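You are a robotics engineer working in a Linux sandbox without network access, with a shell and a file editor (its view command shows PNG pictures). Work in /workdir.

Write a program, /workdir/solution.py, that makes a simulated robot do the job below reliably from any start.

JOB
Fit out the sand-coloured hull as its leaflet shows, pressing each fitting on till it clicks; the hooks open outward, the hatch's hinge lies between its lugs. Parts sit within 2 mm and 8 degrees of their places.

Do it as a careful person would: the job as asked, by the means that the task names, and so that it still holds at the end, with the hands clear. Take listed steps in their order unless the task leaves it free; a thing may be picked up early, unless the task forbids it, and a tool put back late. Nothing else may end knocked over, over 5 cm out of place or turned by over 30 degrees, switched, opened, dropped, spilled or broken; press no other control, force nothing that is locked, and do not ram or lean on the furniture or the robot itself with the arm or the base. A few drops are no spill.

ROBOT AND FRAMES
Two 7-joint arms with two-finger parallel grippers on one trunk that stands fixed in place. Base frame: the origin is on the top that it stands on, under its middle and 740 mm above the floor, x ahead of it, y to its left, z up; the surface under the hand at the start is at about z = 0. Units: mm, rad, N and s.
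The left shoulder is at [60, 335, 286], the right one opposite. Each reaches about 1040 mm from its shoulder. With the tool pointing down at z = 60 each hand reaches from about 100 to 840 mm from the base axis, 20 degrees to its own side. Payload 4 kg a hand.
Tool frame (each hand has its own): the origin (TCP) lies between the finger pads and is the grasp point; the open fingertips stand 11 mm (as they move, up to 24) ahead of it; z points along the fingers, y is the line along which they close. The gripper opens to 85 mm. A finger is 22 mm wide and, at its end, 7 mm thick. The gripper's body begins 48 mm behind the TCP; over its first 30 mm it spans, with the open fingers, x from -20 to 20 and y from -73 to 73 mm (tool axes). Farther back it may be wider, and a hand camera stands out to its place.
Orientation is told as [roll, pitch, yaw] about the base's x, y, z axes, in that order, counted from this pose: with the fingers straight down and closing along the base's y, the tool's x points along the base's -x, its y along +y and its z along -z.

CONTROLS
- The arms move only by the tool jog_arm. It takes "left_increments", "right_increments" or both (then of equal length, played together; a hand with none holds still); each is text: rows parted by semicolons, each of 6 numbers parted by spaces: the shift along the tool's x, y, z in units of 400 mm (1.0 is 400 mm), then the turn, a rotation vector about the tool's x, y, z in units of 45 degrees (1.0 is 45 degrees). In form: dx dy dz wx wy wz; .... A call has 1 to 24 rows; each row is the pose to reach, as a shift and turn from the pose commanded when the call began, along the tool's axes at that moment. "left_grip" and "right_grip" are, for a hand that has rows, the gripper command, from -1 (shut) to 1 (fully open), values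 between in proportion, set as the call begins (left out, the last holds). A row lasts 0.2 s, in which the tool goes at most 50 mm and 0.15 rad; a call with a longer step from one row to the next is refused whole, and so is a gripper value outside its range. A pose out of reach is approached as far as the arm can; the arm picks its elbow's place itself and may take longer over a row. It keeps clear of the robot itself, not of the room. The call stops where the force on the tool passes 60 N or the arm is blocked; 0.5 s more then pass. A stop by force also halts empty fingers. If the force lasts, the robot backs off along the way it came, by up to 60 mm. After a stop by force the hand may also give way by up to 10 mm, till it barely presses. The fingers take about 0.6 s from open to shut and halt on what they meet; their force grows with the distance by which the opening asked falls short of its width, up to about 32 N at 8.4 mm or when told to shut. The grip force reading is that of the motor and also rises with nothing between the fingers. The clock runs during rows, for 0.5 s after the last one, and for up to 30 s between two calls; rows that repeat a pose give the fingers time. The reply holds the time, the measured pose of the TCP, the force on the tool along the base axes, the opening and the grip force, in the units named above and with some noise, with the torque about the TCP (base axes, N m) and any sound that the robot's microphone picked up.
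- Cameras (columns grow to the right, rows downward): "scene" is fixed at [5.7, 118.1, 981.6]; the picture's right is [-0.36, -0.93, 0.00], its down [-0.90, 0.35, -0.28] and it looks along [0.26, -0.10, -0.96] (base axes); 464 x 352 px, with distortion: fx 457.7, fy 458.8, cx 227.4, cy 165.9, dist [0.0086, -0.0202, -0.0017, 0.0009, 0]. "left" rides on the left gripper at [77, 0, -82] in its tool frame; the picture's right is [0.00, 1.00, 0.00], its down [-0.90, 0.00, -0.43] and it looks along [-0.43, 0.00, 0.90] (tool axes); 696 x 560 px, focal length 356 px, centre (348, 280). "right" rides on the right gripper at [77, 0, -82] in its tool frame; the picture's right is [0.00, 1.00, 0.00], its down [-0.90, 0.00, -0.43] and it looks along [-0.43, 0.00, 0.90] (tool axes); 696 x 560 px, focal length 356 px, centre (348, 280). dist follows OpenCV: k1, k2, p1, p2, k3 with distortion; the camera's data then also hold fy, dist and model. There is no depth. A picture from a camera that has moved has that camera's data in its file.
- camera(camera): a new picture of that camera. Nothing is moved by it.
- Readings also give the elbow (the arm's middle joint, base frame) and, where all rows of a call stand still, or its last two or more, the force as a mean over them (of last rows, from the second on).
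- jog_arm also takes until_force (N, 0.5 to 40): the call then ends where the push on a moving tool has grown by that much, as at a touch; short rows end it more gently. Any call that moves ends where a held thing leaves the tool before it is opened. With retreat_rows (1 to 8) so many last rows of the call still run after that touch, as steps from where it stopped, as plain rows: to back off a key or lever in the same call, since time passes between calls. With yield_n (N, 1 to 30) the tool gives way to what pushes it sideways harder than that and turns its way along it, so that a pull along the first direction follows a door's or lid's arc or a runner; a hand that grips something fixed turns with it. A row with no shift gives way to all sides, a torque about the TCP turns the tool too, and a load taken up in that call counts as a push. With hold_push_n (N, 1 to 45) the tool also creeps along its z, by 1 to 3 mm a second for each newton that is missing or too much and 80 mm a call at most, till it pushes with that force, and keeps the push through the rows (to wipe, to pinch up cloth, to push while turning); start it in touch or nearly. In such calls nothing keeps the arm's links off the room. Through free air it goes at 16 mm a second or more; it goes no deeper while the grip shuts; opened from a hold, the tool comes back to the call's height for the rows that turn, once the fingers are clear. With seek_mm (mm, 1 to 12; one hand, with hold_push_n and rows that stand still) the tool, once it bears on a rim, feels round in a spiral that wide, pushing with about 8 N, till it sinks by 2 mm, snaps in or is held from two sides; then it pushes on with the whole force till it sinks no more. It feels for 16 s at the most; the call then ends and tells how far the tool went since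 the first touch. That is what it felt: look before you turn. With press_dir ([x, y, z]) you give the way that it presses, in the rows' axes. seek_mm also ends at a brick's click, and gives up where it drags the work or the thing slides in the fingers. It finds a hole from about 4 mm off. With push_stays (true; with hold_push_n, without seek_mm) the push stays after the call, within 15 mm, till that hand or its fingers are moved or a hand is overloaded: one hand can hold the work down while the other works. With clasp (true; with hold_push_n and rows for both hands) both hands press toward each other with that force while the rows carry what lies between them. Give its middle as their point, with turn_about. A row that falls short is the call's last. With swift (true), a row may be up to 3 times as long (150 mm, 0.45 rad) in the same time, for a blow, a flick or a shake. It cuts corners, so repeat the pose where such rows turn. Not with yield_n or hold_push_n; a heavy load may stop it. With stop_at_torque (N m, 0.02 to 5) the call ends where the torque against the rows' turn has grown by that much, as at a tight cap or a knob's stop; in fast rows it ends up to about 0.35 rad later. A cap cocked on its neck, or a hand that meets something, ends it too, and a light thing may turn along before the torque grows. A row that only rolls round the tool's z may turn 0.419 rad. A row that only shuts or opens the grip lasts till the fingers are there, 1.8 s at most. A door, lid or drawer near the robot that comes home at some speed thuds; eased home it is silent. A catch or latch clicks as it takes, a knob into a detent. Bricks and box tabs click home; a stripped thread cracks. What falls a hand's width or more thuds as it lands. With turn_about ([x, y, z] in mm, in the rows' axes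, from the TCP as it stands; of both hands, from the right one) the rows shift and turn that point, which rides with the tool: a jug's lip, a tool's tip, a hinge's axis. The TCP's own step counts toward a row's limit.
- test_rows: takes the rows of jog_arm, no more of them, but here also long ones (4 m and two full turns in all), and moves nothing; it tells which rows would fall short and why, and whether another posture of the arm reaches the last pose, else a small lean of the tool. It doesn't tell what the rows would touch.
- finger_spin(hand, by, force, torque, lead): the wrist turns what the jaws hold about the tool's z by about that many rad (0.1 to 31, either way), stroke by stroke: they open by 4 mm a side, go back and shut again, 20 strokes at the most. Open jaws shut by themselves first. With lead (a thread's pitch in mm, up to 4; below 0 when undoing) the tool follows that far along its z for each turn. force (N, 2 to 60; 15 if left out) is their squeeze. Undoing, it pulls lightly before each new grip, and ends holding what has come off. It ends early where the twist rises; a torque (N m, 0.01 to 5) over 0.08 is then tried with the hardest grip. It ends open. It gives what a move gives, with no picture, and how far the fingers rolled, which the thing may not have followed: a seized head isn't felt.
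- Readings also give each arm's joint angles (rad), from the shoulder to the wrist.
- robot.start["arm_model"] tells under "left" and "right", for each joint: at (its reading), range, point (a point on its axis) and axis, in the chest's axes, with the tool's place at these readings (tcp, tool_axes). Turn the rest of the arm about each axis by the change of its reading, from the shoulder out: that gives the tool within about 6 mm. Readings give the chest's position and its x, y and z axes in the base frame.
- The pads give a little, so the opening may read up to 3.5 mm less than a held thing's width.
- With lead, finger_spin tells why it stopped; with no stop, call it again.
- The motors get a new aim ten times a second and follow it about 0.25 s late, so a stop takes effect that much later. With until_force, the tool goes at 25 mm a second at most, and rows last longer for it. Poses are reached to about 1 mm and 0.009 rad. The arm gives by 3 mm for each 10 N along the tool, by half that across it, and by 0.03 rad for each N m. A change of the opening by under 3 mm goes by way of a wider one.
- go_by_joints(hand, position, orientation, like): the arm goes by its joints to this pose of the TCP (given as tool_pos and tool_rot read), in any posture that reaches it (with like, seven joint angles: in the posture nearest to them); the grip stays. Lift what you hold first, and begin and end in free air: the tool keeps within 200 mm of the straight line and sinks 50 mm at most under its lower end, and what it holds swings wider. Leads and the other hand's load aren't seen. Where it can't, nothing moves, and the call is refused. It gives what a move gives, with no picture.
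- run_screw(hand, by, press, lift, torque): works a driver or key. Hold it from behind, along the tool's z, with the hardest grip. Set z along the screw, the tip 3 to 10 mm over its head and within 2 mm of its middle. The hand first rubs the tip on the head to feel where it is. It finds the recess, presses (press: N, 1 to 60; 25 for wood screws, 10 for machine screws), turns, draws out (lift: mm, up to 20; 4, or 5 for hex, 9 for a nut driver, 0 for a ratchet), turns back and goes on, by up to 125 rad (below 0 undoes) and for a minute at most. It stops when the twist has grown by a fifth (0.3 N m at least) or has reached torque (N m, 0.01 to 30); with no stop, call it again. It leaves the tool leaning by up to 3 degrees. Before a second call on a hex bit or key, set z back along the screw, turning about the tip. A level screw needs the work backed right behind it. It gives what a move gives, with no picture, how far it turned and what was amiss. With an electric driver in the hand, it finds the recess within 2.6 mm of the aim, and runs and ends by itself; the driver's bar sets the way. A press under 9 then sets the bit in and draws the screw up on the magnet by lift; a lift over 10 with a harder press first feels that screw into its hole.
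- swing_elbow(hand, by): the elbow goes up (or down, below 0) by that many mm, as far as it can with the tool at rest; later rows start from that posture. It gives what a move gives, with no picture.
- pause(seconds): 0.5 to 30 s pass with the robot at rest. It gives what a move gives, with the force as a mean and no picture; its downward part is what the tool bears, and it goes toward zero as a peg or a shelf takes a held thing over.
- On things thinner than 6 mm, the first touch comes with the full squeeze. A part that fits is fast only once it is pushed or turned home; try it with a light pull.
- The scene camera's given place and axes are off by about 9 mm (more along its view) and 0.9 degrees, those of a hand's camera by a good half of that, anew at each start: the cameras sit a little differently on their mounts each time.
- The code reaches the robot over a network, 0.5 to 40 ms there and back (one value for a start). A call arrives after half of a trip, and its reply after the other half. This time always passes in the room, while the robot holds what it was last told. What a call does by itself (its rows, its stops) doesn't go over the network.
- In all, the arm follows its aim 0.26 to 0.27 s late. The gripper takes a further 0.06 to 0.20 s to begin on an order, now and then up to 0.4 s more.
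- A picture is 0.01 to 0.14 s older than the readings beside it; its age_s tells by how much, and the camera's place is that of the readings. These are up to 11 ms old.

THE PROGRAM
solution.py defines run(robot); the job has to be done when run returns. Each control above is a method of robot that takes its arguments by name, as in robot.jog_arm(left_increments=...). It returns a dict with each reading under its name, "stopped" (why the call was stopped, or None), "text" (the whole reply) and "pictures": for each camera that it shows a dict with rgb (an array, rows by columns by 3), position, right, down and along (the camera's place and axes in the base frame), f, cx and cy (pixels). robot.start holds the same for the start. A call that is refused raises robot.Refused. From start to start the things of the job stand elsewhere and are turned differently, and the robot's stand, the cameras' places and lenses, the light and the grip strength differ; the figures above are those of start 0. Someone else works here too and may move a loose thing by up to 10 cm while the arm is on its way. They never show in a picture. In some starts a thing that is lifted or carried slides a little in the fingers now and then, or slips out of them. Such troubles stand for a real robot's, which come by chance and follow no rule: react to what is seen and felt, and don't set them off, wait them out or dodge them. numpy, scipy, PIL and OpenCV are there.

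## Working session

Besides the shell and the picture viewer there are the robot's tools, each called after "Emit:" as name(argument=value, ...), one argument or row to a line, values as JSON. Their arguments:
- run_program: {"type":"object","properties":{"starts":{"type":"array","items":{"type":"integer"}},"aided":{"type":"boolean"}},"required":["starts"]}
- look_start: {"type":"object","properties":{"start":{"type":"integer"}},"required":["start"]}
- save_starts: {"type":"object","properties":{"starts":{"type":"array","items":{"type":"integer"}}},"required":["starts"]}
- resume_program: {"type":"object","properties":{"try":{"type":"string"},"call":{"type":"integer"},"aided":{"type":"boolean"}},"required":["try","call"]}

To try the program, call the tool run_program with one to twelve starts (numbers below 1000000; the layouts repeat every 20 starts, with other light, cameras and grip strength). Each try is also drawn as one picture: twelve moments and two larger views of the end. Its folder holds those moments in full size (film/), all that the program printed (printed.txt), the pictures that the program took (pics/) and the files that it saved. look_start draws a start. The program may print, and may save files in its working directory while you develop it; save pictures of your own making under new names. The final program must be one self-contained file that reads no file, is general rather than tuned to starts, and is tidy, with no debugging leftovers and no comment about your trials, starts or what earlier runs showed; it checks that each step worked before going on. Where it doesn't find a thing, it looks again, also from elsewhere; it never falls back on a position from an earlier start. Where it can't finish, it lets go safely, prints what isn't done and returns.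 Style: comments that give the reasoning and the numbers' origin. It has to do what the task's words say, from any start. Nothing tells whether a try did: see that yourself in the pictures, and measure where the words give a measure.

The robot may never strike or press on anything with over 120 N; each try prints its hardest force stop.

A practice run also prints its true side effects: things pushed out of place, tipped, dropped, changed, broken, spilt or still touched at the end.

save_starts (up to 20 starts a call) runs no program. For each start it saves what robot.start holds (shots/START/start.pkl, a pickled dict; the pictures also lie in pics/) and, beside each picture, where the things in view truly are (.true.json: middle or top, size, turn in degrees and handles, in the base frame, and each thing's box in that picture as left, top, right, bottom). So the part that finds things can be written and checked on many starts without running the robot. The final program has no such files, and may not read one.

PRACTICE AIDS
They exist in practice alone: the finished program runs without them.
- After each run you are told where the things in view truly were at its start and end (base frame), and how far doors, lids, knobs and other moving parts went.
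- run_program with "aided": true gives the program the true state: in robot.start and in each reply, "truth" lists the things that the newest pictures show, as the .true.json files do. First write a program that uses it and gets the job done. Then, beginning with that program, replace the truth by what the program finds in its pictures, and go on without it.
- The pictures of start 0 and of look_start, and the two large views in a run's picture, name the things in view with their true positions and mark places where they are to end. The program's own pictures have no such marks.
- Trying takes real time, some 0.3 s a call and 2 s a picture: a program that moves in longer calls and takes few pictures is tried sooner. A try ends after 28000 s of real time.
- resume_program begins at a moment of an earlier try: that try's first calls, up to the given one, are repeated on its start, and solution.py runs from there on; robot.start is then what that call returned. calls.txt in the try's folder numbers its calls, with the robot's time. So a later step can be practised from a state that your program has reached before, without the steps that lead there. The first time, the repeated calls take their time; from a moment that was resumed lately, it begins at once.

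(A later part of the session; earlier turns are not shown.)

```bash
cd /workdir; cat src/c_vision.py
```

```text
# --------------------------------------------------------------------- vision

TABLE_TINT = np.float32([0.84, 1, 1.12])  # the table's blue beside a neutral white
BLUR = 0.3  # pixels by which a soft lens lets the bright side of an edge eat into the dark one

# Which colours a known solid may show, so that they are no sign of a loose fitting.
SHOWS = {"green": ("green", "dark"), "dark": ("dark",), "red": ("red",), "sand": ("sand", "dark"), "pin": ("dark",),
         "white": ("white",), "metal": ("white",), "table": (), "finger": ("dark", "green"),
         "any": ("green", "dark", "red", "white", "sand")}


def contrast(colour, r, g, b):
    """Measures of which one falls by about one from a paint to what usually lies behind it."""
    total = r + g + b + 0.2
    darkness, redness, greenness = -np.log(b + 0.05), (r - g) / total, (g - b) / total
    return np.array({"dark": [darkness, -6 * redness],  # against the table, against shaded sand
                     "green": [darkness, -6 * redness], "green on dark": [darkness, -6 * redness, 6 * greenness],
                     "red": [3 * redness], "pin": [3 * (b - r)]}.get(colour, [3 * (r - b)]))


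def sample(image, pixels):
    """Interpolated values at (..., 2) pixels; zero outside the picture."""
    rows = np.float32(pixels).reshape(-1, 2)
    rows = np.vstack([rows, np.zeros((1024 - len(rows) % 1024, 2), np.float32)]).reshape(-1, 1024, 2)
    values = cv2.remap(image, rows, None, cv2.INTER_LINEAR).reshape(-1, *image.shape[2:])
    return values[:pixels.size // 2].reshape(pixels.shape[:-1] + image.shape[2:])


class Camera:
    """What is known of one hand camera: its given place on the tool, its mounting error, its white balance."""

    def __init__(self):
        self.given, self.mount, self.tint, self.calibrated = None, np.eye(4), TABLE_TINT, False

    def balanced(self, rgb):
        """The picture scaled so that the table has its true tint and a brightness of one."""
        pixels = rgb[::4, ::4].reshape(-1, 3) + 1
        bright = pixels[pixels[:, 1] > 0.55 * np.percentile(pixels[:, 1], 90)]
        blueness = bright[:, 2] / bright[:, 0]
        table = np.median(bright[blueness > 0.93 * np.percentile(blueness, 95)], 0)
        if table[2] > 1.15 * table[0]:  # else no table is in view, and the last tint holds
            self.tint = table / table[1]
        return rgb * np.float32(TABLE_TINT / self.tint / table[1])


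class View:
    """One picture: where it was taken from, and how well each pixel matches each colour."""

    def __init__(self, picture, camera, tool, opening):
        # A picture's own place and the tool's reading scatter apart by half a millimetre.  Going by
        # the tool alone keeps what is seen in the same frame as what the arm is told.
        if camera.given is None:
            axes = Rotation.from_matrix(np.c_[picture["right"], picture["down"], picture["along"]]).as_matrix()
            camera.given = inverse(tool) @ frame(picture["position"], axes)
        self.camera, self.given = camera, tool @ camera.given
        self.focal, self.centre = picture["f"], np.array([picture["cx"], picture["cy"]])
        self.fingers = [solid.moved(tool) for solid in finger_solids(opening)]
        self.image = cv2.GaussianBlur(camera.balanced(np.float32(picture["rgb"])), (0, 0), 0.7)
        r, g, b = cv2.split(self.image)
        light = (r + g + b) / 3
        redder, bluer = (r - g) / (light + 0.06), (b - g) / (light + 0.06)
        warm = redder - bluer
        # Thresholds lie midway between the kit's paints and the table, lit or in shade.
        red = ramp(redder, 0.35, 0.55)
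        green = ramp(bluer, -0.1, -0.2) * ramp(redder, 0.02, -0.06)
        sand = ramp(warm, 0.17, 0.3) * ramp(redder, 0, 0.06) * (1 - red)
        dark = ramp(light + abs(warm), 0.66, 0.5) * (1 - np.maximum.reduce([red, green, sand]))
        white = ramp(light, 0.6, 0.75) * ramp(abs(warm - 0.04), 0.2, 0.12)
        table = ramp(warm, -0.14, -0.2) * ramp(light, 0.45, 0.6)
        self.colour = dict(red=red, green=green, sand=sand, dark=dark, white=white, table=table)
        self.likeness = functools.cache(lambda colours, maps=self.colour: np.minimum(sum(maps[c] for c in colours), 1))

    @property
    def pose(self):
        return self.given @ self.camera.mount

    @property
    def eye(self):
        return self.pose[:3, 3]

    def project(self, points):
        local = apply(inverse(self.pose), points)
        return local[..., :2] / np.maximum(local[..., 2:], 1) * self.focal + self.centre

    def rays(self, pixels):
        return unit(np.c_[(pixels - self.centre) / self.focal, np.ones(len(pixels))]) @ self.pose[:3, :3].T

    def shows(self, pixels, margin=3):
        size = np.array(self.image.shape[1::-1])
        return ((pixels >= margin) & (pixels < size - 1 - margin)).all(-1)


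def outline(shape, pose, view, others):
    """The visible points of a thing's outline, with their pixels, outward normals and colours."""
    sight = shape.spots - apply(inverse(pose), view.eye)
    rim = np.flatnonzero((sight * shape.face1).sum(1) * (sight * shape.face2).sum(1) < 0)
    rim = rim[view.shows(view.project(apply(pose, shape.spots[rim])), 6)]
    points = apply(pose, shape.spots[rim])
    pixels, depth = view.project(points), norm(sight[rim], axis=1)
    normals = np.cross(sight[rim], shape.along[rim])
    normals *= np.sign((normals * (shape.face1 + shape.face2)[rim]).sum(1))[:, None]
    normals = unit((normals @ pose[:3, :3].T @ view.pose[:3, :3])[:, :2])
    # An edge counts if its own colour lies just inside it, and another one behind it just outside.
    solids = shape.at(pose) + others + view.fingers
    colours = np.array([s.colour for s in solids] + ["none"])
    own = colours[shape.owner[rim]]
    probes = pixels + normals * np.array([-2, -0.4, 0.4, 2])[:, None, None]
    reach, met = (a.reshape(4, -1) for a in cast(solids, view.eye, view.rays(probes.reshape(-1, 2))))
    inside = (colours[met] == own) & (met < len(shape.solids))
    outside = (colours[met] != own) & (colours[met] != "finger") & ((reach > depth - 2) | (own == "pin"))
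    keep = inside[:2].all(0) & outside[2:].all(0)
    own = np.where((own == "green") & np.isin(colours[met[3]], ("dark", "metal")), "green on dark", own)
    return points[keep], pixels[keep], normals[keep], own[keep]


def edge_offsets(view, pixels, normals, colours, reach):
    """How far along each normal the picture's edge lies, in pixels; NaN where there is none."""
    steps = np.arange(-reach - 2.5, reach + 2.6, 0.5)
    line = pixels[:, None] + normals[:, None] * steps[:, None]
    profile = sample(view.image, line)
    leaving = np.zeros((len(line), len(steps) - 8))
    for colour in set(colours):
        these = colours == colour
        level = contrast(colour, *np.moveaxis(profile[these], 2, 0))
        inside = 1 if colour == "pin" else sample(view.likeness(SHOWS[colour.split()[0]]), line[these, :-8])
        leaving[these] = np.minimum((level[..., :-8] - level[..., 8:]).max(0), 1) * np.sqrt(inside)
    slope = norm(profile[:, 6:-2] - profile[:, 2:-6], axis=2)
    before, here, after, leaving = slope[:, :-2], slope[:, 1:-1], slope[:, 2:], leaving[:, 1:-1]
    # The steepest place of a change from the thing's colour to another, the nearer the better.
    merit = ((here >= before) & (here > after) & (leaving > 0.2)) * np.sqrt(here) * leaving
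    best = (merit * np.exp(-(steps[5:-5] / reach) ** 2)).argmax(1)
    a, b, c, merit = (v[np.arange(len(best)), best] for v in (before, here, after, merit))
    return np.where(merit > 0, steps[5:-5][best] + 0.25 * (a - c) / np.minimum(a - 2 * b + c, -1e-9), np.nan)


def freedom(shift, spin, axes=np.eye(3), pivot=np.zeros(3)):
    """A pose's likely errors as columns: mm along, and degrees about, axes through a pivot beside its origin."""
    modes = np.kron(np.eye(2), axes) * np.r_[np.broadcast_to(shift, 3), np.broadcast_to(spin, 3) * DEG]
    modes[:3, 3:] = np.cross(pivot, modes[3:, 3:].T).T
    return modes


def refine(shape, prior, modes, views, others, reaches=(6, 4, 3, 2), calibrate=None):
    """Lay a shape's outline on the pictures' edges.

    The pose may leave `prior` along the columns of `modes`; the mount of the camera
    `calibrate` is fitted with it.  Returns the pose and the share of the visible
    outline that then lies on an edge.
    """
    pose, count = prior, modes.shape[1]
    mount_modes = freedom(6, 0.6)  # as the robot's data sheet gives the mounting error
    state = np.zeros(count + 7)  # the pose, the mount, and how far blur shifts all edges outward
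    if calibrate:
        state[count:-1] = np.linalg.solve(mount_modes, difference(calibrate.mount, np.eye(4)))
    for reach in reaches:
        slopes, offsets = [np.zeros((0, len(state)))], [np.zeros(0)]
        for view in views:
            points, pixels, normals, colours = outline(shape, pose, view, others)
            if len(points):
                # How each edge point moves along its normal, in pixels, as the thing or the camera moves.
                axes, sight = view.pose[:3, :3], points - view.eye
                tilt = -((pixels - view.centre) * normals).sum(1) / view.focal
                push = np.c_[normals, tilt] @ axes.T * (view.focal / (sight @ axes[:, 2]))[:, None]
                by_thing = np.c_[push, np.cross(points - pose[:3, 3], push)] @ modes
                by_mount = -np.c_[push @ axes, np.cross(sight, push) @ axes] @ mount_modes
                by_blur = np.where(colours == "pin", -BLUR, BLUR)  # pins are the dark side of the hull's edges
                slopes.append(np.c_[by_thing, by_mount * (view.camera is calibrate), by_blur])
                offsets.append(edge_offsets(view, pixels, normals, colours, reach) - by_blur * state[-1])
        slopes, offsets = np.vstack(slopes), np.concatenate(offsets)
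        expected, found = len(offsets), np.isfinite(offsets)
        slopes, offsets = slopes[found], offsets[found]
        step = np.zeros(len(state))
        for scale in (reach / 2, reach / 3, reach / 4, reach / 4):
            # Stray edges lose their weight.  Neighbours err alike, so each counts as good to a pixel only.
            weighted = slopes.T / (1 + ((offsets - slopes @ step) / scale) ** 2)
            step = np.linalg.solve(weighted @ slopes + np.eye(len(state)), weighted @ offsets - state)
        state += step
        pose = nudged(prior, modes @ state[:count])
        if calibrate:
            calibrate.mount = nudged(np.eye(4), mount_modes @ state[count:-1])
    return pose, (abs(offsets - slopes @ step) < 1).sum() / (expected + 10)


class Evidence:
    """What a view shows beyond the things already known."""

    def __init__(self, view, known):
        self.view = view
        height, width = view.image.shape[:2]
        rows, columns = np.arange(1, height, 3), np.arange(1, width, 3)
        self.rays = view.rays(grid(rows, columns)[:, ::-1]).reshape(len(rows), len(columns), 3)
        self.reach = np.full((height, width), 5000, np.float32)
        self.fresh = {colour: view.colour[colour].copy() for colour in SHOWS["any"]}
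        self.explain(known + view.fingers)

    def explain(self, solids):
        """Take these solids as known from now on."""
        def spread(values):  # to full size, and 3 px wider for the models' errors
            small = cv2.dilate(np.float32(values).reshape(self.rays.shape[:2]), np.ones((3, 3)))
            return cv2.resize(small, self.reach.shape[::-1], interpolation=cv2.INTER_NEAREST)

        reach, met = cast(solids, self.view.eye, self.rays.reshape(-1, 3))
        self.reach = np.minimum(self.reach, -spread(-np.minimum(reach, 5000)))
        self.votes = functools.cache(self.count)
        for colour, fresh in self.fresh.items():
            fresh *= 1 - spread(np.array([colour in SHOWS[s.colour] for s in solids] + [False])[met])

    def count(self, colours):
        """Per pixel: +1 for these colours unexplained, -1 for other colours, 0 if it cannot be told."""
        return np.minimum(sum(self.fresh[c] for c in colours), 1) - (1 - self.view.likeness(colours))

    def read(self, image, points, slack=4):
        """An image's values at some points, zero where they are hidden."""
        pixels = self.view.project(points)
        return sample(image, pixels) * (sample(self.reach, pixels) > norm(points - self.view.eye, axis=-1) - slack)


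def find_slab(evidence, colour, size, height, area, cover=(), before=None):
    """The pose of a level rectangle of one colour and the share of it seen, from a plan of the area.

    Colours that may `cover` it count neither way.  A pose known `before` stands
    unless another one explains clearly more.
    """
    cell = 3.0
    xs, ys, offsets = np.arange(*area[0], cell), np.arange(*area[1], cell), np.arange(-55, 56) * cell

    def votes(points):
        return np.float32(np.clip(sum(e.read(e.votes((colour,)) + e.view.likeness(cover), points) for e in evidence), -1, 1))

    def stencil(angle):  # the rectangle counts for the colour, a rim round it against
        beyond = (abs(grid(offsets, offsets) @ turn(Z * angle)[:2, :2]) - np.array(size) / 2).max(1)
        return np.float32(((beyond < 0) - 0.5 * ((beyond > 0) & (beyond < 8))) / (beyond < 0).sum())

    plan, options = votes(grid(xs, ys, [height])).reshape(len(xs), -1), []
    for angle in np.arange(-90, 90, 3) * DEG:
        score = cv2.filter2D(plan, -1, stencil(angle).reshape(len(offsets), -1), borderType=cv2.BORDER_CONSTANT)
        i, j = np.unravel_index(score.argmax(), score.shape)
        options.append((frame((xs[i], ys[j], 0), turn(Z * angle)), score[i, j]))
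    best = max(options, key=lambda option: option[1])
    if before is not None:
        seen = votes(apply(before, grid(offsets, offsets, [height]))) @ stencil(0)
        if seen > -0.2 and best[1] < max(seen + 0.1, 0.45):
            return before, 1.0
    return best


def sightings(evidence, area):
    """Places over the area where the views agree on a fitting's colours, the plainest first."""
    cell = 3.0  # below the flap's thickness, so that none slips between the cells
    axes = [np.arange(*area[0], cell), np.arange(*area[1], cell), np.arange(2, 90, cell)]
    points = grid(*axes)
    yes, no, left = np.zeros(len(points)), np.zeros(len(points)), np.arange(len(points))
    for e in evidence:
        vote = e.read(e.votes(("green", "red", "dark")), points[left])
        yes[left] += vote > 0.4
        no[left] += vote < -0.6
        left = left[no[left] < 2]
    taken = (yes >= 2 + 2 * no) & (no < 2)
    density = ndimage.gaussian_filter(np.float32(taken).reshape([len(a) for a in axes]), 5 / cell, mode="constant")
    peaks = np.flatnonzero((density == ndimage.maximum_filter(density, 7)) & (density > 0.08))
    places = []
    for peak in peaks[np.argsort(-density.ravel()[peaks])]:
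        lump = points[taken]
        place = points[peak]
        for _ in range(3):  # slide to the middle of the lump
            place = lump[norm(lump - place, axis=1) < 20].mean(0)
        places.append(place)
    return places


def apart(turns, axes, others):
    """The angles between one orientation of a fitting and others, if some turns of it count as the same."""
    traces = [((axes @ same[:3, :3]) * others).sum((-2, -1)) for same in turns]
    return np.arccos(np.clip((np.max(traces, 0) - 1) / 2, -1, 1))


def lookalikes(kind):
    return [flip @ twin for flip in kind.flips for twin in kind.twins]


@functools.cache
def orientations(kind):
    """Outlines a fitting may have: each face, edge or corner of a cube down, turned in steps of 15 degrees."""
    kept, same = np.eye(3)[None], lookalikes(kind)
    for down in sorted(grid(*[[-1, 0, 1]] * 3), key=norm)[1:]:
        for yaw in np.arange(0, 360, 15) * DEG:
            axes = turn(Z * yaw) @ aligned(unit(down), -Z)
            if apart(same, axes, kept).min() > 10 * DEG:
                kept = np.vstack([kept, axes[None]])
    return kept


def guesses(kind, place, evidence):
    """Rough poses near a place, best first, each with the area (mm2) that its silhouettes explain."""
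    shape, axes = kind.shape, orientations(kind)
    cell = (shape.radius + 1) / 16  # each silhouette is drawn on 33 x 33 cells
    shifts = grid(*[np.arange(-12, 12.1, 2)] * 3)
    play = int(21 / cell) + 1  # the longest of these shifts, in cells
    span = np.arange(-16 - play, 17 + play) * cell
    score = np.zeros((len(axes), len(shifts)), np.float32)
    for e in evidence:
        sight = place - e.view.eye
        basis = aligned(Z, unit(sight))
        patch = e.read(e.votes(kind.colours), place + grid(span, span) @ basis[:, :2].T, shape.radius)
        windows = np.lib.stride_tricks.sliding_window_view(np.float32(patch).reshape(len(span), -1), (33, 33))
        drawn = np.zeros((len(axes), 33, 33), np.uint8)
        for solid in shape.solids:
            local = (solid.corners - shape.middle) @ axes.swapaxes(1, 2) @ basis
            flat = local[..., 1::-1] / (1 + local[..., 2:] / norm(sight)) / cell + 16
            for canvas, corners in zip(drawn, np.ascontiguousarray(flat * 16, np.int32)):
                cv2.fillConvexPoly(canvas, cv2.convexHull(corners), 1, shift=4)
        overlap = np.float32(drawn).reshape(len(axes), -1) @ windows.reshape(-1, 33 * 33).T
        i, j = np.rint(shifts @ basis[:, :2] / cell).astype(int).T + play
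        score += overlap[:, i * (2 * play + 1) + j] * cell ** 2
    score *= np.where(abs(axes[:, 2]).max(1) > 0.99, 1, 0.93)[:, None]  # things mostly lie on a face
    best, poses = score.max(1), []
    while len(poses) < 5 and best.max() > max(0.8 * score.max(), 0):
        i = best.argmax()
        poses.append((best[i], frame(place + shifts[score[i].argmax()] - axes[i] @ shape.middle, axes[i])))
        best[apart(lookalikes(kind), axes[i], axes) < 28 * DEG] = 0
    return poses


def covered(kind, pose, view, others):
    """The pixels, one to a square millimetre, at which a fitting should be in sight."""
    middle = apply(pose, kind.shape.middle)
    span = np.arange(-kind.shape.radius, kind.shape.radius)
    points = middle + grid(span, span) @ aligned(Z, unit(middle - view.eye))[:, :2].T
    met = cast(kind.shape.at(pose) + others + view.fingers, view.eye, unit(points - view.eye))[1]
    pixels = view.project(points[(met >= 0) & (met < len(kind.shape.solids))])
    return pixels[view.shows(pixels)]


def agreement(kind, pose, views, others):
    """The share of a fitting's place that shows its colours; a glimpse of it counts for little."""
    like = np.concatenate([sample(v.likeness(kind.colours), covered(kind, pose, v, others)) for v in views])
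    return (like.sum() + 50) / (len(like) + 50)


def markings(kind, pose, views, others):
    """From -1 to 1: how well the holes and straps that should be in sight agree with the pictures."""
    if not kind.marks:
        return 0
    spots, normals, steps, dark = (np.array(column, float) for column in zip(*kind.marks))
    points = apply(pose, [spots, spots + steps, spots - steps])
    total, weight = 0, 0.5
    for view in views:
        sight, pixels = points - view.eye, view.project(points)
        reach = cast(others + view.fingers, view.eye, unit(sight).reshape(-1, 3))[0].reshape(3, -1)
        facing = -(unit(sight[0]) * (normals @ pose[:3, :3].T)).sum(1)
        trust = np.maximum(facing - 0.2, 0) * (view.shows(pixels) & (reach > norm(sight, axis=2))).all(0)
        mark, *ground = sample(view.image, pixels)[..., 1]
        total += trust @ (dark * (2 * ramp(mark / (np.min(ground, 0) + 0.01), 0.97, 0.75) - 1))
        weight += trust.sum()
    return total / weight


def settled(kind, pose):
    """The pose in which a fitting lies squarely on the table, if it nearly does; else None."""
    down = min(kind.stands, key=lambda direction: pose[2, :3] @ direction)
    lying, middle = kind.lying(down), apply(pose, kind.shape.middle)
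    if pose[2, :3] @ unit(down) > -np.cos(15 * DEG) or abs(middle[2] - apply(lying, kind.shape.middle)[2]) > 3:
        return None
    return frame(middle * [1, 1, 0], aligned(pose[:3, :3] @ down, -Z) @ pose[:3, :3] @ lying[:3, :3].T) @ lying


def possible(kind, pose, others):
    """Whether a fitting rests on something and is not sunk in it; a foot in its socket is a quarter of it."""
    points = apply(pose, kind.cloud[:, :3])
    gaps = np.min([solid.distance(points) for solid in [*others, TABLE] if solid.colour != "any"], 0)
    return gaps.min() < 5 and (gaps < -1.5).mean() < 0.35


def recognise(kinds, place, evidence, others):
    """The (kind, pose) that best explains what the views show at a place, or None."""
    near = place + grid(*[[-4, 0, 4]] * 3)
    evidence = [e for e in evidence if e.read(e.votes(("green", "red", "dark")), near).max() > 0.4]
    evidence = sorted(evidence, key=lambda e: norm(e.view.eye - place))[:4]
    views = [e.view for e in evidence]
    if len(views) < 2:
        return None
    share = {c: np.mean([e.read(e.fresh[c], near) for e in evidence]) for c in ("green", "red", "dark")}
    shown = {c for c in share if share[c] > 0.12 * sum(share.values())}
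    rough = [(area, kind, pose) for kind in kinds
             if kind.colours[0] in shown or kind is WHEEL and "dark" in shown  # its tyre may be all that shows
             for area, pose in guesses(kind, place, evidence)]

    def tried(kind, pose, shift, spin, reaches):
        """(merit, kind, pose): the area explained, weighted by how well edges and marks agree.  Upright wins a tie."""
        modes = freedom(shift, spin, pivot=pose[:3, :3] @ kind.shape.middle)
        pose, matched = refine(kind.shape, pose, modes, views, others, reaches)
        votes = np.concatenate([sample(e.votes(kind.colours), covered(kind, pose, e.view, others)) for e in evidence])
        if matched < 0.5 or votes.sum() < 0.4 * len(votes) or not possible(kind, pose, others):
            return 0, kind, pose
        weight = (0.5 + matched) * (1 + 0.25 * markings(kind, pose, views, others)) * (1 + 0.03 * pose[2, 2])
        return votes.sum() * weight, kind, pose

    def best(options):
        return max(options, key=lambda option: option[0], default=(0, None, None))

    options = [tried(kind, pose, 4, 10, (8, 6, 4, 3, 2)) for area, kind, pose in rough
               if area > 0.7 * max(r[0] for r in rough)]
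    merit, kind, pose = best(options)
    if merit == 0:
        return None
    for flip in kind.flips:
        options.append(tried(kind, pose @ flip, 1.5, 4, (4, 3, 2)))
        square = settled(kind, options[-1][2])
        if square is not None:  # a thing is far likelier to lie squarely than a little askew
            merit, _, square = tried(kind, square, (1.5, 1.5, 0.1), (0.1, 0.1, 4), (4, 3, 2))
            options.append((1.12 * merit, kind, square))
    return best(options)[1:]
```

```bash
cd /workdir; cat src/d_arm.py src/e_plan.py
```

```text
# ----------------------------------------------------------------------- arms

UPRIGHT = np.diag([-1.0, 1, -1])  # the tool's axes at roll = pitch = yaw = 0
LINKS = (420.8, 314.4, 309.5)  # shoulder to elbow to wrist to TCP, from the robot's arm model
# Joint limits, likewise, except that the first one keeps the elbow in front of the trunk.
LOWER = np.array([-3.054, -2.199, -3.054, 0.035, -3.054, -2.042, -3.054])
UPPER = np.array([1.75, 2.199, 3.054, 2.531, 3.054, 2.042, 3.054])
OPEN = 85.0


class Setback(Exception):
    """This attempt has failed; the next one starts with a fresh look."""


class Blocked(Setback):
    """There is no way to a pose, and nothing has moved."""


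class Dropped(Setback):
    """The fitting is no longer in the fingers."""


def about_z(angle):
    c, s = np.cos(angle), np.sin(angle)
    return np.array([[c, -s, 0], [s, c, 0], [0, 0, 1]])


def about_y(angle):
    c, s = np.cos(angle), np.sin(angle)
    return np.array([[c, 0, s], [0, 1, 0], [-s, 0, c]])


def raised(pose, by):
    return frame(Z * by) @ pose


def backed(tool, by):
    return tool @ frame(-Z * by)


class Link:
    """The line to the robot; it keeps the latest readings and all that was heard."""

    def __init__(self, robot):
        self.robot, self.readings, self.sounds = robot, dict(robot.start), []

    @property
    def fast(self):
        """How many fittings have clicked on and not popped off again."""
        return len(self.sounds) - 2 * self.sounds.count("pop")

    def call(self, control, **arguments):
        try:
            reply = getattr(self.robot, control)(**arguments)
        except self.robot.Refused as refusal:
            raise Blocked(str(refusal)) from refusal
        self.readings.update(reply)
        for line in re.findall(r"heard: (.*)", reply["text"]):
            self.sounds += re.findall(r"snap|click|pop", line)
        return reply


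class Arm:
    """One arm: its kinematics, its camera and its plain moves."""

    def __init__(self, link, hand):
        self.link, self.hand, self.camera = link, hand, Camera()
        side = 1 if hand == "left" else -1
        self.shoulder = np.array([60, 330 * side, 285.8])
        self.signs = np.array([-side, 1, side, 1, side, 1, side])
        self.holding = None  # the width of what is in the fingers

    def reading(self, name):
        return np.array(self.link.readings[f"{self.hand}_{name}"], float)

    @property
    def tool(self):
        return frame(self.reading("tool_pos"), Rotation.from_euler("xyz", self.reading("tool_rot")).as_matrix() @ UPRIGHT)

    @property
    def joints(self):
        return self.reading("joint angles")

    @property
    def opening(self):
        return float(np.clip(self.reading("grip_width"), 0, OPEN))

    def forward(self, joints):
        """The tool's pose, and the links as balls.  The links' small sideways offsets are left out."""
        angles, axes, ends = joints * self.signs, np.eye(3), [self.shoulder]
        for i, length in enumerate(LINKS):
            axes = axes @ about_z(angles[2 * i]) @ about_y(angles[2 * i + 1])
            ends.append(ends[-1] + axes[:, 2] * length)
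        centres = np.vstack([np.linspace(ends[0], ends[1], 7)[3:], np.linspace(ends[1], ends[2], 6)[1:],
                             np.linspace(ends[2], ends[3], 7)[1:4]])
        return frame(ends[3], axes @ about_z(angles[6] + np.pi)), balls(centres, [62] * 5 + [56] * 5 + [50] * 2)

    def solve(self, tool, swivel):
        """The elbow-up joints for a pose, with the upper arm's own turn given; None if out of reach."""
        upper, fore, hand = LINKS
        wrist = tool[:3, 3] - hand * tool[:3, 2] - self.shoulder
        bend = (wrist @ wrist - upper ** 2 - fore ** 2) / (2 * upper * fore)
        if not -1 < bend < 0.97:  # nearly stretched, the arm is too soft and too slow
            return None
        elbow, third = np.arccos(bend), swivel * self.signs[2]
        x, y, z = about_z(third) @ [fore * np.sin(elbow), 0, upper + fore * bend]
        if abs(wrist[2]) > np.hypot(x, z):
            return None
        second = np.arccos(wrist[2] / np.hypot(x, z)) - np.arctan2(x, z)
        first = np.arctan2(wrist[1], wrist[0]) - np.arctan2(y, x * np.cos(second) + z * np.sin(second))
        rest = (about_z(first) @ about_y(second) @ about_z(third) @ about_y(elbow)).T @ tool[:3, :3] @ about_z(np.pi)
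        fifth = np.arctan2(rest[1, 2], rest[0, 2])
        fifth -= np.pi * np.sign(fifth) * (abs(fifth) > 2.4)  # bend the wrist the other way rather than wind it up
        rest = about_z(fifth).T @ rest
        angles = [first, second, third, elbow, fifth, np.arctan2(rest[0, 2], rest[2, 2]), np.arctan2(rest[1, 0], rest[1, 1])]
        joints = (angles * self.signs + np.pi) % (2 * np.pi) - np.pi
        return joints if ((joints > LOWER + 0.06) & (joints < UPPER - 0.06)).all() else None

    def posture(self, tool, obstacles, also=()):
        """Joints for a pose that keep the links clear and also serve some poses near it; None if there are none."""
        for swivel in (0, 0.35, -0.35, 0.7, -0.7, 1.1, -1.1):
            every = [self.solve(pose, swivel) for pose in (tool, *also)]
            if all(q is not None and abs(q - every[0]).max() < 1 for q in every):
                # 0.2 rad of the last joint's range stay in hand for corrections on the spot.
                if abs(every[0][6]) < UPPER[6] - 0.2 and obstacles.gap(self.forward(every[0])[1]) > 10:
                    return every[0]
        return None

    def clear(self, stations, cloud, obstacles, margin, tight_ends=(True, True)):
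        """Whether the way through some (tool, joints) stations, going by the joints, keeps a margin."""
        samples, run = [], [0]
        for (a, qa), (b, qb) in itertools.pairwise(stations):
            slips = a[:3, 3] - self.forward(qa)[0][:3, 3], b[:3, 3] - self.forward(qb)[0][:3, 3]
            length = norm(b[:3, 3] - a[:3, 3]) + 80 * abs(qb - qa).max()
            for t in np.linspace(0, 1, int(length / 8) + 2):
                samples.append((run[-1] + t * length, qa + t * (qb - qa), slips[0] + t * (slips[1] - slips[0])))
            run.append(run[-1] + length)

        def gap(joints, slip):
            tool, links = self.forward(joints)
            return min(obstacles.gap(carried(frame(slip) @ tool, cloud)), obstacles.gap(links) + 8)

        # Near its ends the way may be a little tighter than the ends themselves, as it bows.
        first, last = (0.6 * gap(*samples[i][1:]) - 0.3 if tight else margin for i, tight in zip((0, -1), tight_ends))
        return all(gap(joints, slip) > min(margin, first + 0.2 * max(s - 35, 0), last + 0.2 * max(run[-1] - s - 35, 0))
                   for s, joints, slip in samples[::4] + samples)

    def act(self, control, **arguments):
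        """Call a control, and notice if what was held has gone."""
        reply = self.link.call(control, **arguments)
        if self.holding and ("left the tool" in reply["text"] or self.opening < self.holding - 4):
            self.holding = None
            raise Dropped("it slipped out of the fingers")
        return reply

    def go(self, tool, joints=None, within=2.0):
        """Go by the joints, which is more exact than rows, and make sure of having arrived."""
        like = self.joints if joints is None else joints
        for _ in range(3):
            reply = self.act("go_by_joints", hand=self.hand, position=tool[:3, 3].tolist(), like=like.tolist(),
                             orientation=Rotation.from_matrix(tool[:3, :3] @ UPRIGHT).as_euler("xyz").tolist())
            off = norm(difference(self.tool, tool) * [1, 1, 1, 20, 20, 20])
            if reply["stopped"] and "left the tool" not in reply["text"]:
                break
            if off < within:
                return
        if off > 2.5:
            raise Setback(f"the {self.hand} arm was stopped on its way")

    def jog(self, shifts, **options):
        """Rows of shifts, given along the base axes."""
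        rows = ";".join("%.5f %.5f %.5f 0 0 0" % tuple(shift @ self.tool[:3, :3] / 400) for shift in shifts)
        return self.act("jog_arm", **{f"{self.hand}_increments": rows}, **options)

    def feel(self, shift, force):
        """Move in a straight line, but stop at a touch; tells whether there was one."""
        count = int(norm(shift) / 45) + 1
        return bool(self.jog([shift * (i + 1) / count for i in range(count)], until_force=force)["stopped"])

    def push(self, direction, force, rows=12, **options):
        self.jog(np.zeros((rows, 3)), hold_push_n=force, press_dir=(direction @ self.tool[:3, :3]).tolist(), **options)

    def ease(self):
        """Take back a push step by step.  Opening the fingers under load gives a jerk that can undo a click."""
        for _ in range(8):
            load = self.reading("ft_force")[2]
            if load < 1.2:  # twice the sensor's noise
                break
            self.jog([Z * max(0.2 * load, 0.8) * share for share in (0.5, 1, 1, 1)])  # the arm gives 0.3 mm per N

    def grip(self, opening):
        self.holding = None
        for _ in range(2):  # the report of a late slip halts the fingers once
            if not self.jog(np.zeros((1, 3)), **{f"{self.hand}_grip": min(opening / OPEN, 1) * 2 - 1})["stopped"]:
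                break

    def view(self):
        self.act("pause", seconds=0.5)  # a picture is up to 0.14 s old, so the arm must have been still
        picture = self.act("camera", camera=self.hand)["pictures"][self.hand]
        return View(picture, self.camera, self.tool, self.opening)

    def follow(self, stations):
        for tool, joints in stations:
            if norm(difference(tool, self.tool) * [1, 1, 1, 50, 50, 50]) > 1.5 or abs(joints - self.joints).max() > 0.2:
                self.go(tool, joints)

    def station(self, tool, near):
        """(tool, joints) with a posture close to `near`, or None."""
        for change in (0, 0.2, -0.2):
            joints = self.solve(tool, near[2] + change)
            if joints is not None and abs(joints - near).max() < 1.2:
                return tool, joints
        return None

    def swing(self, start, end, cloud, obstacles):
        """Stations of a free move: straight, or up, across and down; None if blocked."""
        tops = max(start[0][2, 3], end[0][2, 3]) + np.array([0, 40, 90, 160, 250])
        ways = [[end]] + [[self.station(raised(tool, top - tool[2, 3]), joints) for tool, joints in (start, end)] + [end]
                          for top in tops]
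        return next((way for way in ways if all(way) and self.clear([start, *way], cloud, obstacles, 15)), None)

    def explore(self, start, end, cloud, obstacles):
        """Stations of a roundabout move, found by growing trees of free moves from both ends; None if blocked."""
        def nearest(tree, joints):
            return min(tree, key=lambda way: norm(way[-1][1] - joints))

        def free(a, b):
            return self.clear([a[-1], b[-1]], cloud, obstacles, 15, (len(a) == 1, len(b) == 1))

        random, trees = np.random.default_rng(0), ([[start]], [[end]])
        for side in (0, 1) * 200:
            aim = random.dirichlet(np.ones(3)) @ [start[1], end[1], self.rest()[1]] + random.normal(0, 0.3, 7)
            stem = nearest(trees[side], aim)
            joints = np.clip(aim + random.uniform(0.2, 0.9) * (stem[-1][1] - aim), LOWER + 0.15, UPPER - 0.15)
            branch = stem + [(self.forward(joints)[0], joints)]
            if free(branch, branch) and free(stem, branch):
                trees[side].append(branch)
                other = nearest(trees[1 - side], joints)
                if free(branch, other):
                    first, second = (other, branch) if side else (branch, other)
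                    return first[1:] + second[::-1]
        return None

    def glide(self, start, end, cloud, obstacles, via):
        """Stations of a carry that stays low, so that what slips does not fall far; None if blocked."""
        corners = np.array([start[0][:3, 3], *via, end[0][:3, 3]])
        places = [corners[0]]
        for a, b in itertools.pairwise(corners):
            places += list(np.linspace(a, b, int(norm((b - a)[:2]) / 70) + 2)[1:])
        run = np.r_[0, np.cumsum(norm(np.diff(places, axis=0)[:, :2], axis=1) + 1)]
        postures = [start[1] + t * (end[1] - start[1]) for t in run / run[-1]]

        def at(i, height):
            return self.station(frame((*places[i][:2], height), self.forward(postures[i])[0][:3, :3]), postures[i])

        lowest, heights = min(corners[0][2], corners[-1][2]), [corners[0][2]]
        for i in range(len(places) - 1):
            # Beside something too tall to lift it over, the first or last leg has to be a tight one.
            for tight, height in itertools.product((False, True), np.arange(lowest, 260, 8)):
                a, b = at(i, height), at(i + 1, height)
                if a and b and self.clear([a, b], cloud, obstacles, 9, (tight and i == 0, tight and i == len(places) - 2)):
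                    heights.append(height)
                    break
            else:
                return None
        heights.append(corners[-1][2])
        stations = [at(i, max(pair)) for i, pair in enumerate(itertools.pairwise(heights))] + [end]
        return stations if all(stations) else None

    def rest(self):
        """The station of the arm stood up high on its own side, out of the way and out of sight."""
        joints = np.array([0.12, 0, 0, 1.1, 0, 1.1, np.clip(self.joints[6], -2.5, 2.5)])
        return self.forward(joints)[0], joints


# --------------------------------------------------------------------- grasps

FINGER_GAP = 1.2  # the least room at the fingers: what the pictures and the arm may be off together
STEEPEST = 58 * DEG  # leaning farther, the gripper's body comes down to the table
APPROACH = 30  # from this far back the hand goes in a straight line


@functools.cache
def grasps(kind):
    """Every way to hold a fitting: the tool's poses in its frame, the widths, and how poor each hold is."""
    poses, widths, costs = [], [], []
    offset, depth = grid(np.arange(-15, 16, 3), np.r_[2.5:10:0.5, 10:36:1.5]).T
    for rank, (closing, width, points) in enumerate(kind.pinches):
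        middle = points.mean(0)
        points, spots = points - middle, kind.shape.spots - middle
        proud = spots[abs(spots @ closing) > width / 2 + 0.7]  # the pads must not meet these first
        for angle in np.arange(0, 360, 10) * DEG:
            along = turn(closing * angle) @ (-Z if abs(closing[2]) < 0.5 else X)
            side = np.cross(closing, along)
            tip = (points @ along).min() + depth

            def between(some, margin):
                return (abs(some @ side - offset[:, None]) < 11 + margin) & (some @ along < tip[:, None] + margin)

            held = between(points, 0)
            area = held.sum(1)
            centre = held @ points / np.maximum(area, 1)[:, None] + middle
            lever = abs(np.cross(centre, closing)[:, 2])
            # Best is a large patch, in the middle of the pads and in line with the push; a square
            # centimetre is plenty.  The first pinch is the one the camera sees the fitting best in.
            cost = (-np.log(np.clip(area, 1, 100) / min(len(points), 100)) + 0.03 * lever + 0.02 * abs(offset)
                    + 0.01 * depth + 0.4 * (rank > 0 and kind is not WHEEL))
            for i in np.flatnonzero((area >= 10) & ~between(proud, 2).any(1) & (tip - (spots @ along).min() < 55)):
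                origin = middle + side * offset[i] + along * (tip[i] - tip_lead(width))
                for s in (1, -1):  # the camera on either side; over a hook's mouth, the bend hides its peg
                    poses.append(frame(origin, np.c_[s * side, s * closing, along]))
                    widths.append(width)
                    costs.append(cost[i] + 0.4 * (kind is HOOK) * max(s * side[0], 0))
    return np.array(poses), np.array(widths), np.array(costs)


def leaning(tools, widths):
    """A cost for each tool pose that grows with its lean; infinite if the fingers would meet the table."""
    x, y, z, height = tools[:, 2].T
    tilt = np.arccos(np.clip(-z, -1, 1))
    lowest = height + z * tip_lead(widths) - 11 * abs(x) - (widths / 2 + 7) * abs(y)
    return np.where((tilt < STEEPEST) & (lowest > FINGER_GAP + TABLE.high[2]), (tilt / (50 * DEG)) ** 2 + abs(y), np.inf)


def room(tool, width, spares, obstacles):
    """(spare opening, least gap) for the hand to come in, shut and leave again; None if it does not fit."""
    shut = obstacles.gap(carried(tool, hand_cloud(width)), 5)
    options = []
    for spare in spares:
        gap = shut
        for back in (0, 6, 15, APPROACH):
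            if gap >= FINGER_GAP:
                gap = obstacles.gap(carried(backed(tool, back), hand_cloud(width + spare)), gap)
        if gap >= FINGER_GAP:
            options.append((min(gap, spare / 2), spare, gap))
    return max(options)[1:] if options else None


@dataclass
class Goal:
    """Where a fitting may be taken: any of several poses that share one cost."""
    cost: float
    poses: list
    seat: bool = False


@dataclass
class Stop:
    """One end of a transfer: the fitting's pose, the arm's joints and the fingers' spare opening."""
    pose: np.ndarray
    joints: np.ndarray
    spare: float
    cost: float


@dataclass
class Transfer:
    arm: Arm
    grasp: np.ndarray
    width: float
    pick: Stop
    place: Stop
    seat: bool


def reach(arm, pose, grasp, width, spares, obstacles):
    """The Stop at which an arm holds a fitting that stands at `pose`, or None."""
    tool = pose @ grasp
    if arm.solve(tool, 0) is None and arm.solve(tool, 0.7) is None and arm.solve(tool, -0.7) is None:
        return None
    fit = room(tool, width, spares, obstacles)
    joints = fit and arm.posture(tool, obstacles, also=(backed(tool, APPROACH), raised(tool, APPROACH)))
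    if joints is None:
        return None
    cramped = 5 - min(fit[1], fit[0] / 2) + 0.5 * (12 - obstacles.gap(carried(tool, PALM), 12))
    stretched = max(1 - joints[3], 0)
    return Stop(pose, joints, fit[0], 0.07 * cramped + 3 * stretched + 0.2 * abs(joints[2]))


def release(arm, goal, grasp, width, obstacles):
    """The first Stop among a goal's poses that an arm can reach with a given grasp, or None."""
    stops = (reach(arm, pose, grasp, width, (8, 4), obstacles) for pose in goal.poses)
    return next(filter(None, stops), None)


def can_right(kind, pose, arms):
    """Whether a hand can lean toward the side of a fitting that is to come up next, as it must to turn it."""
    if pose[2, 2] > 0.5:
        return True
    top = pose[:3, :3] @ (Z if pose[2, 2] > -0.5 else -kind.stands[1])
    along = -unit(Z + 1.2 * top)
    closing = unit(np.cross(Z, top))
    tools = [frame(pose[:3, 3] * [1, 1, 0] + 10 * Z - 22 * along, np.c_[np.cross(s * closing, along), s * closing, along])
             for s in (1, -1)]
    return any(obstacles.gap(carried(tool, PALM)) > 5 and arm.posture(tool, obstacles, [raised(tool, APPROACH)]) is not None
               for arm, _, obstacles in arms for tool in tools)


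def plan(kind, pose, goals, arms, jitter):
    """The cheapest Transfer of a fitting to one of the goals, or None.

    arms: (arm, cost of using it, its obstacles).  jitter varies the choice after a setback.
    """
    poses, widths, costs = grasps(kind)
    costs = costs + 0.5 * leaning(pose @ poses, widths) + jitter(len(costs))
    picks, best, found = {}, np.inf, None
    for goal in sorted(goals, key=lambda goal: goal.cost):
        totals, patience = costs + goal.cost + leaning(goal.poses[0] @ poses, widths), 3000
        for i, (arm, extra, obstacles) in itertools.product(np.argsort(totals), arms):
            if totals[i] > best - 0.1 or totals[i] == np.inf or patience < 0:
                break
            if totals[i] + extra < best - 0.1:
                if (arm, i) not in picks:
                    picks[arm, i] = reach(arm, pose, poses[i], widths[i], (14, 7), obstacles)
                pick = picks[arm, i]
                place = pick and release(arm, goal, poses[i], widths[i], obstacles)
                patience -= len(goal.poses) if pick else 0
                if place:
                    cost = totals[i] + extra + pick.cost + place.cost + 0.02 * abs(pick.joints - place.joints).max()
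                    if cost < best:
                        best, found = cost, Transfer(arm, poses[i], widths[i], pick, place, goal.seat)
    return found
```

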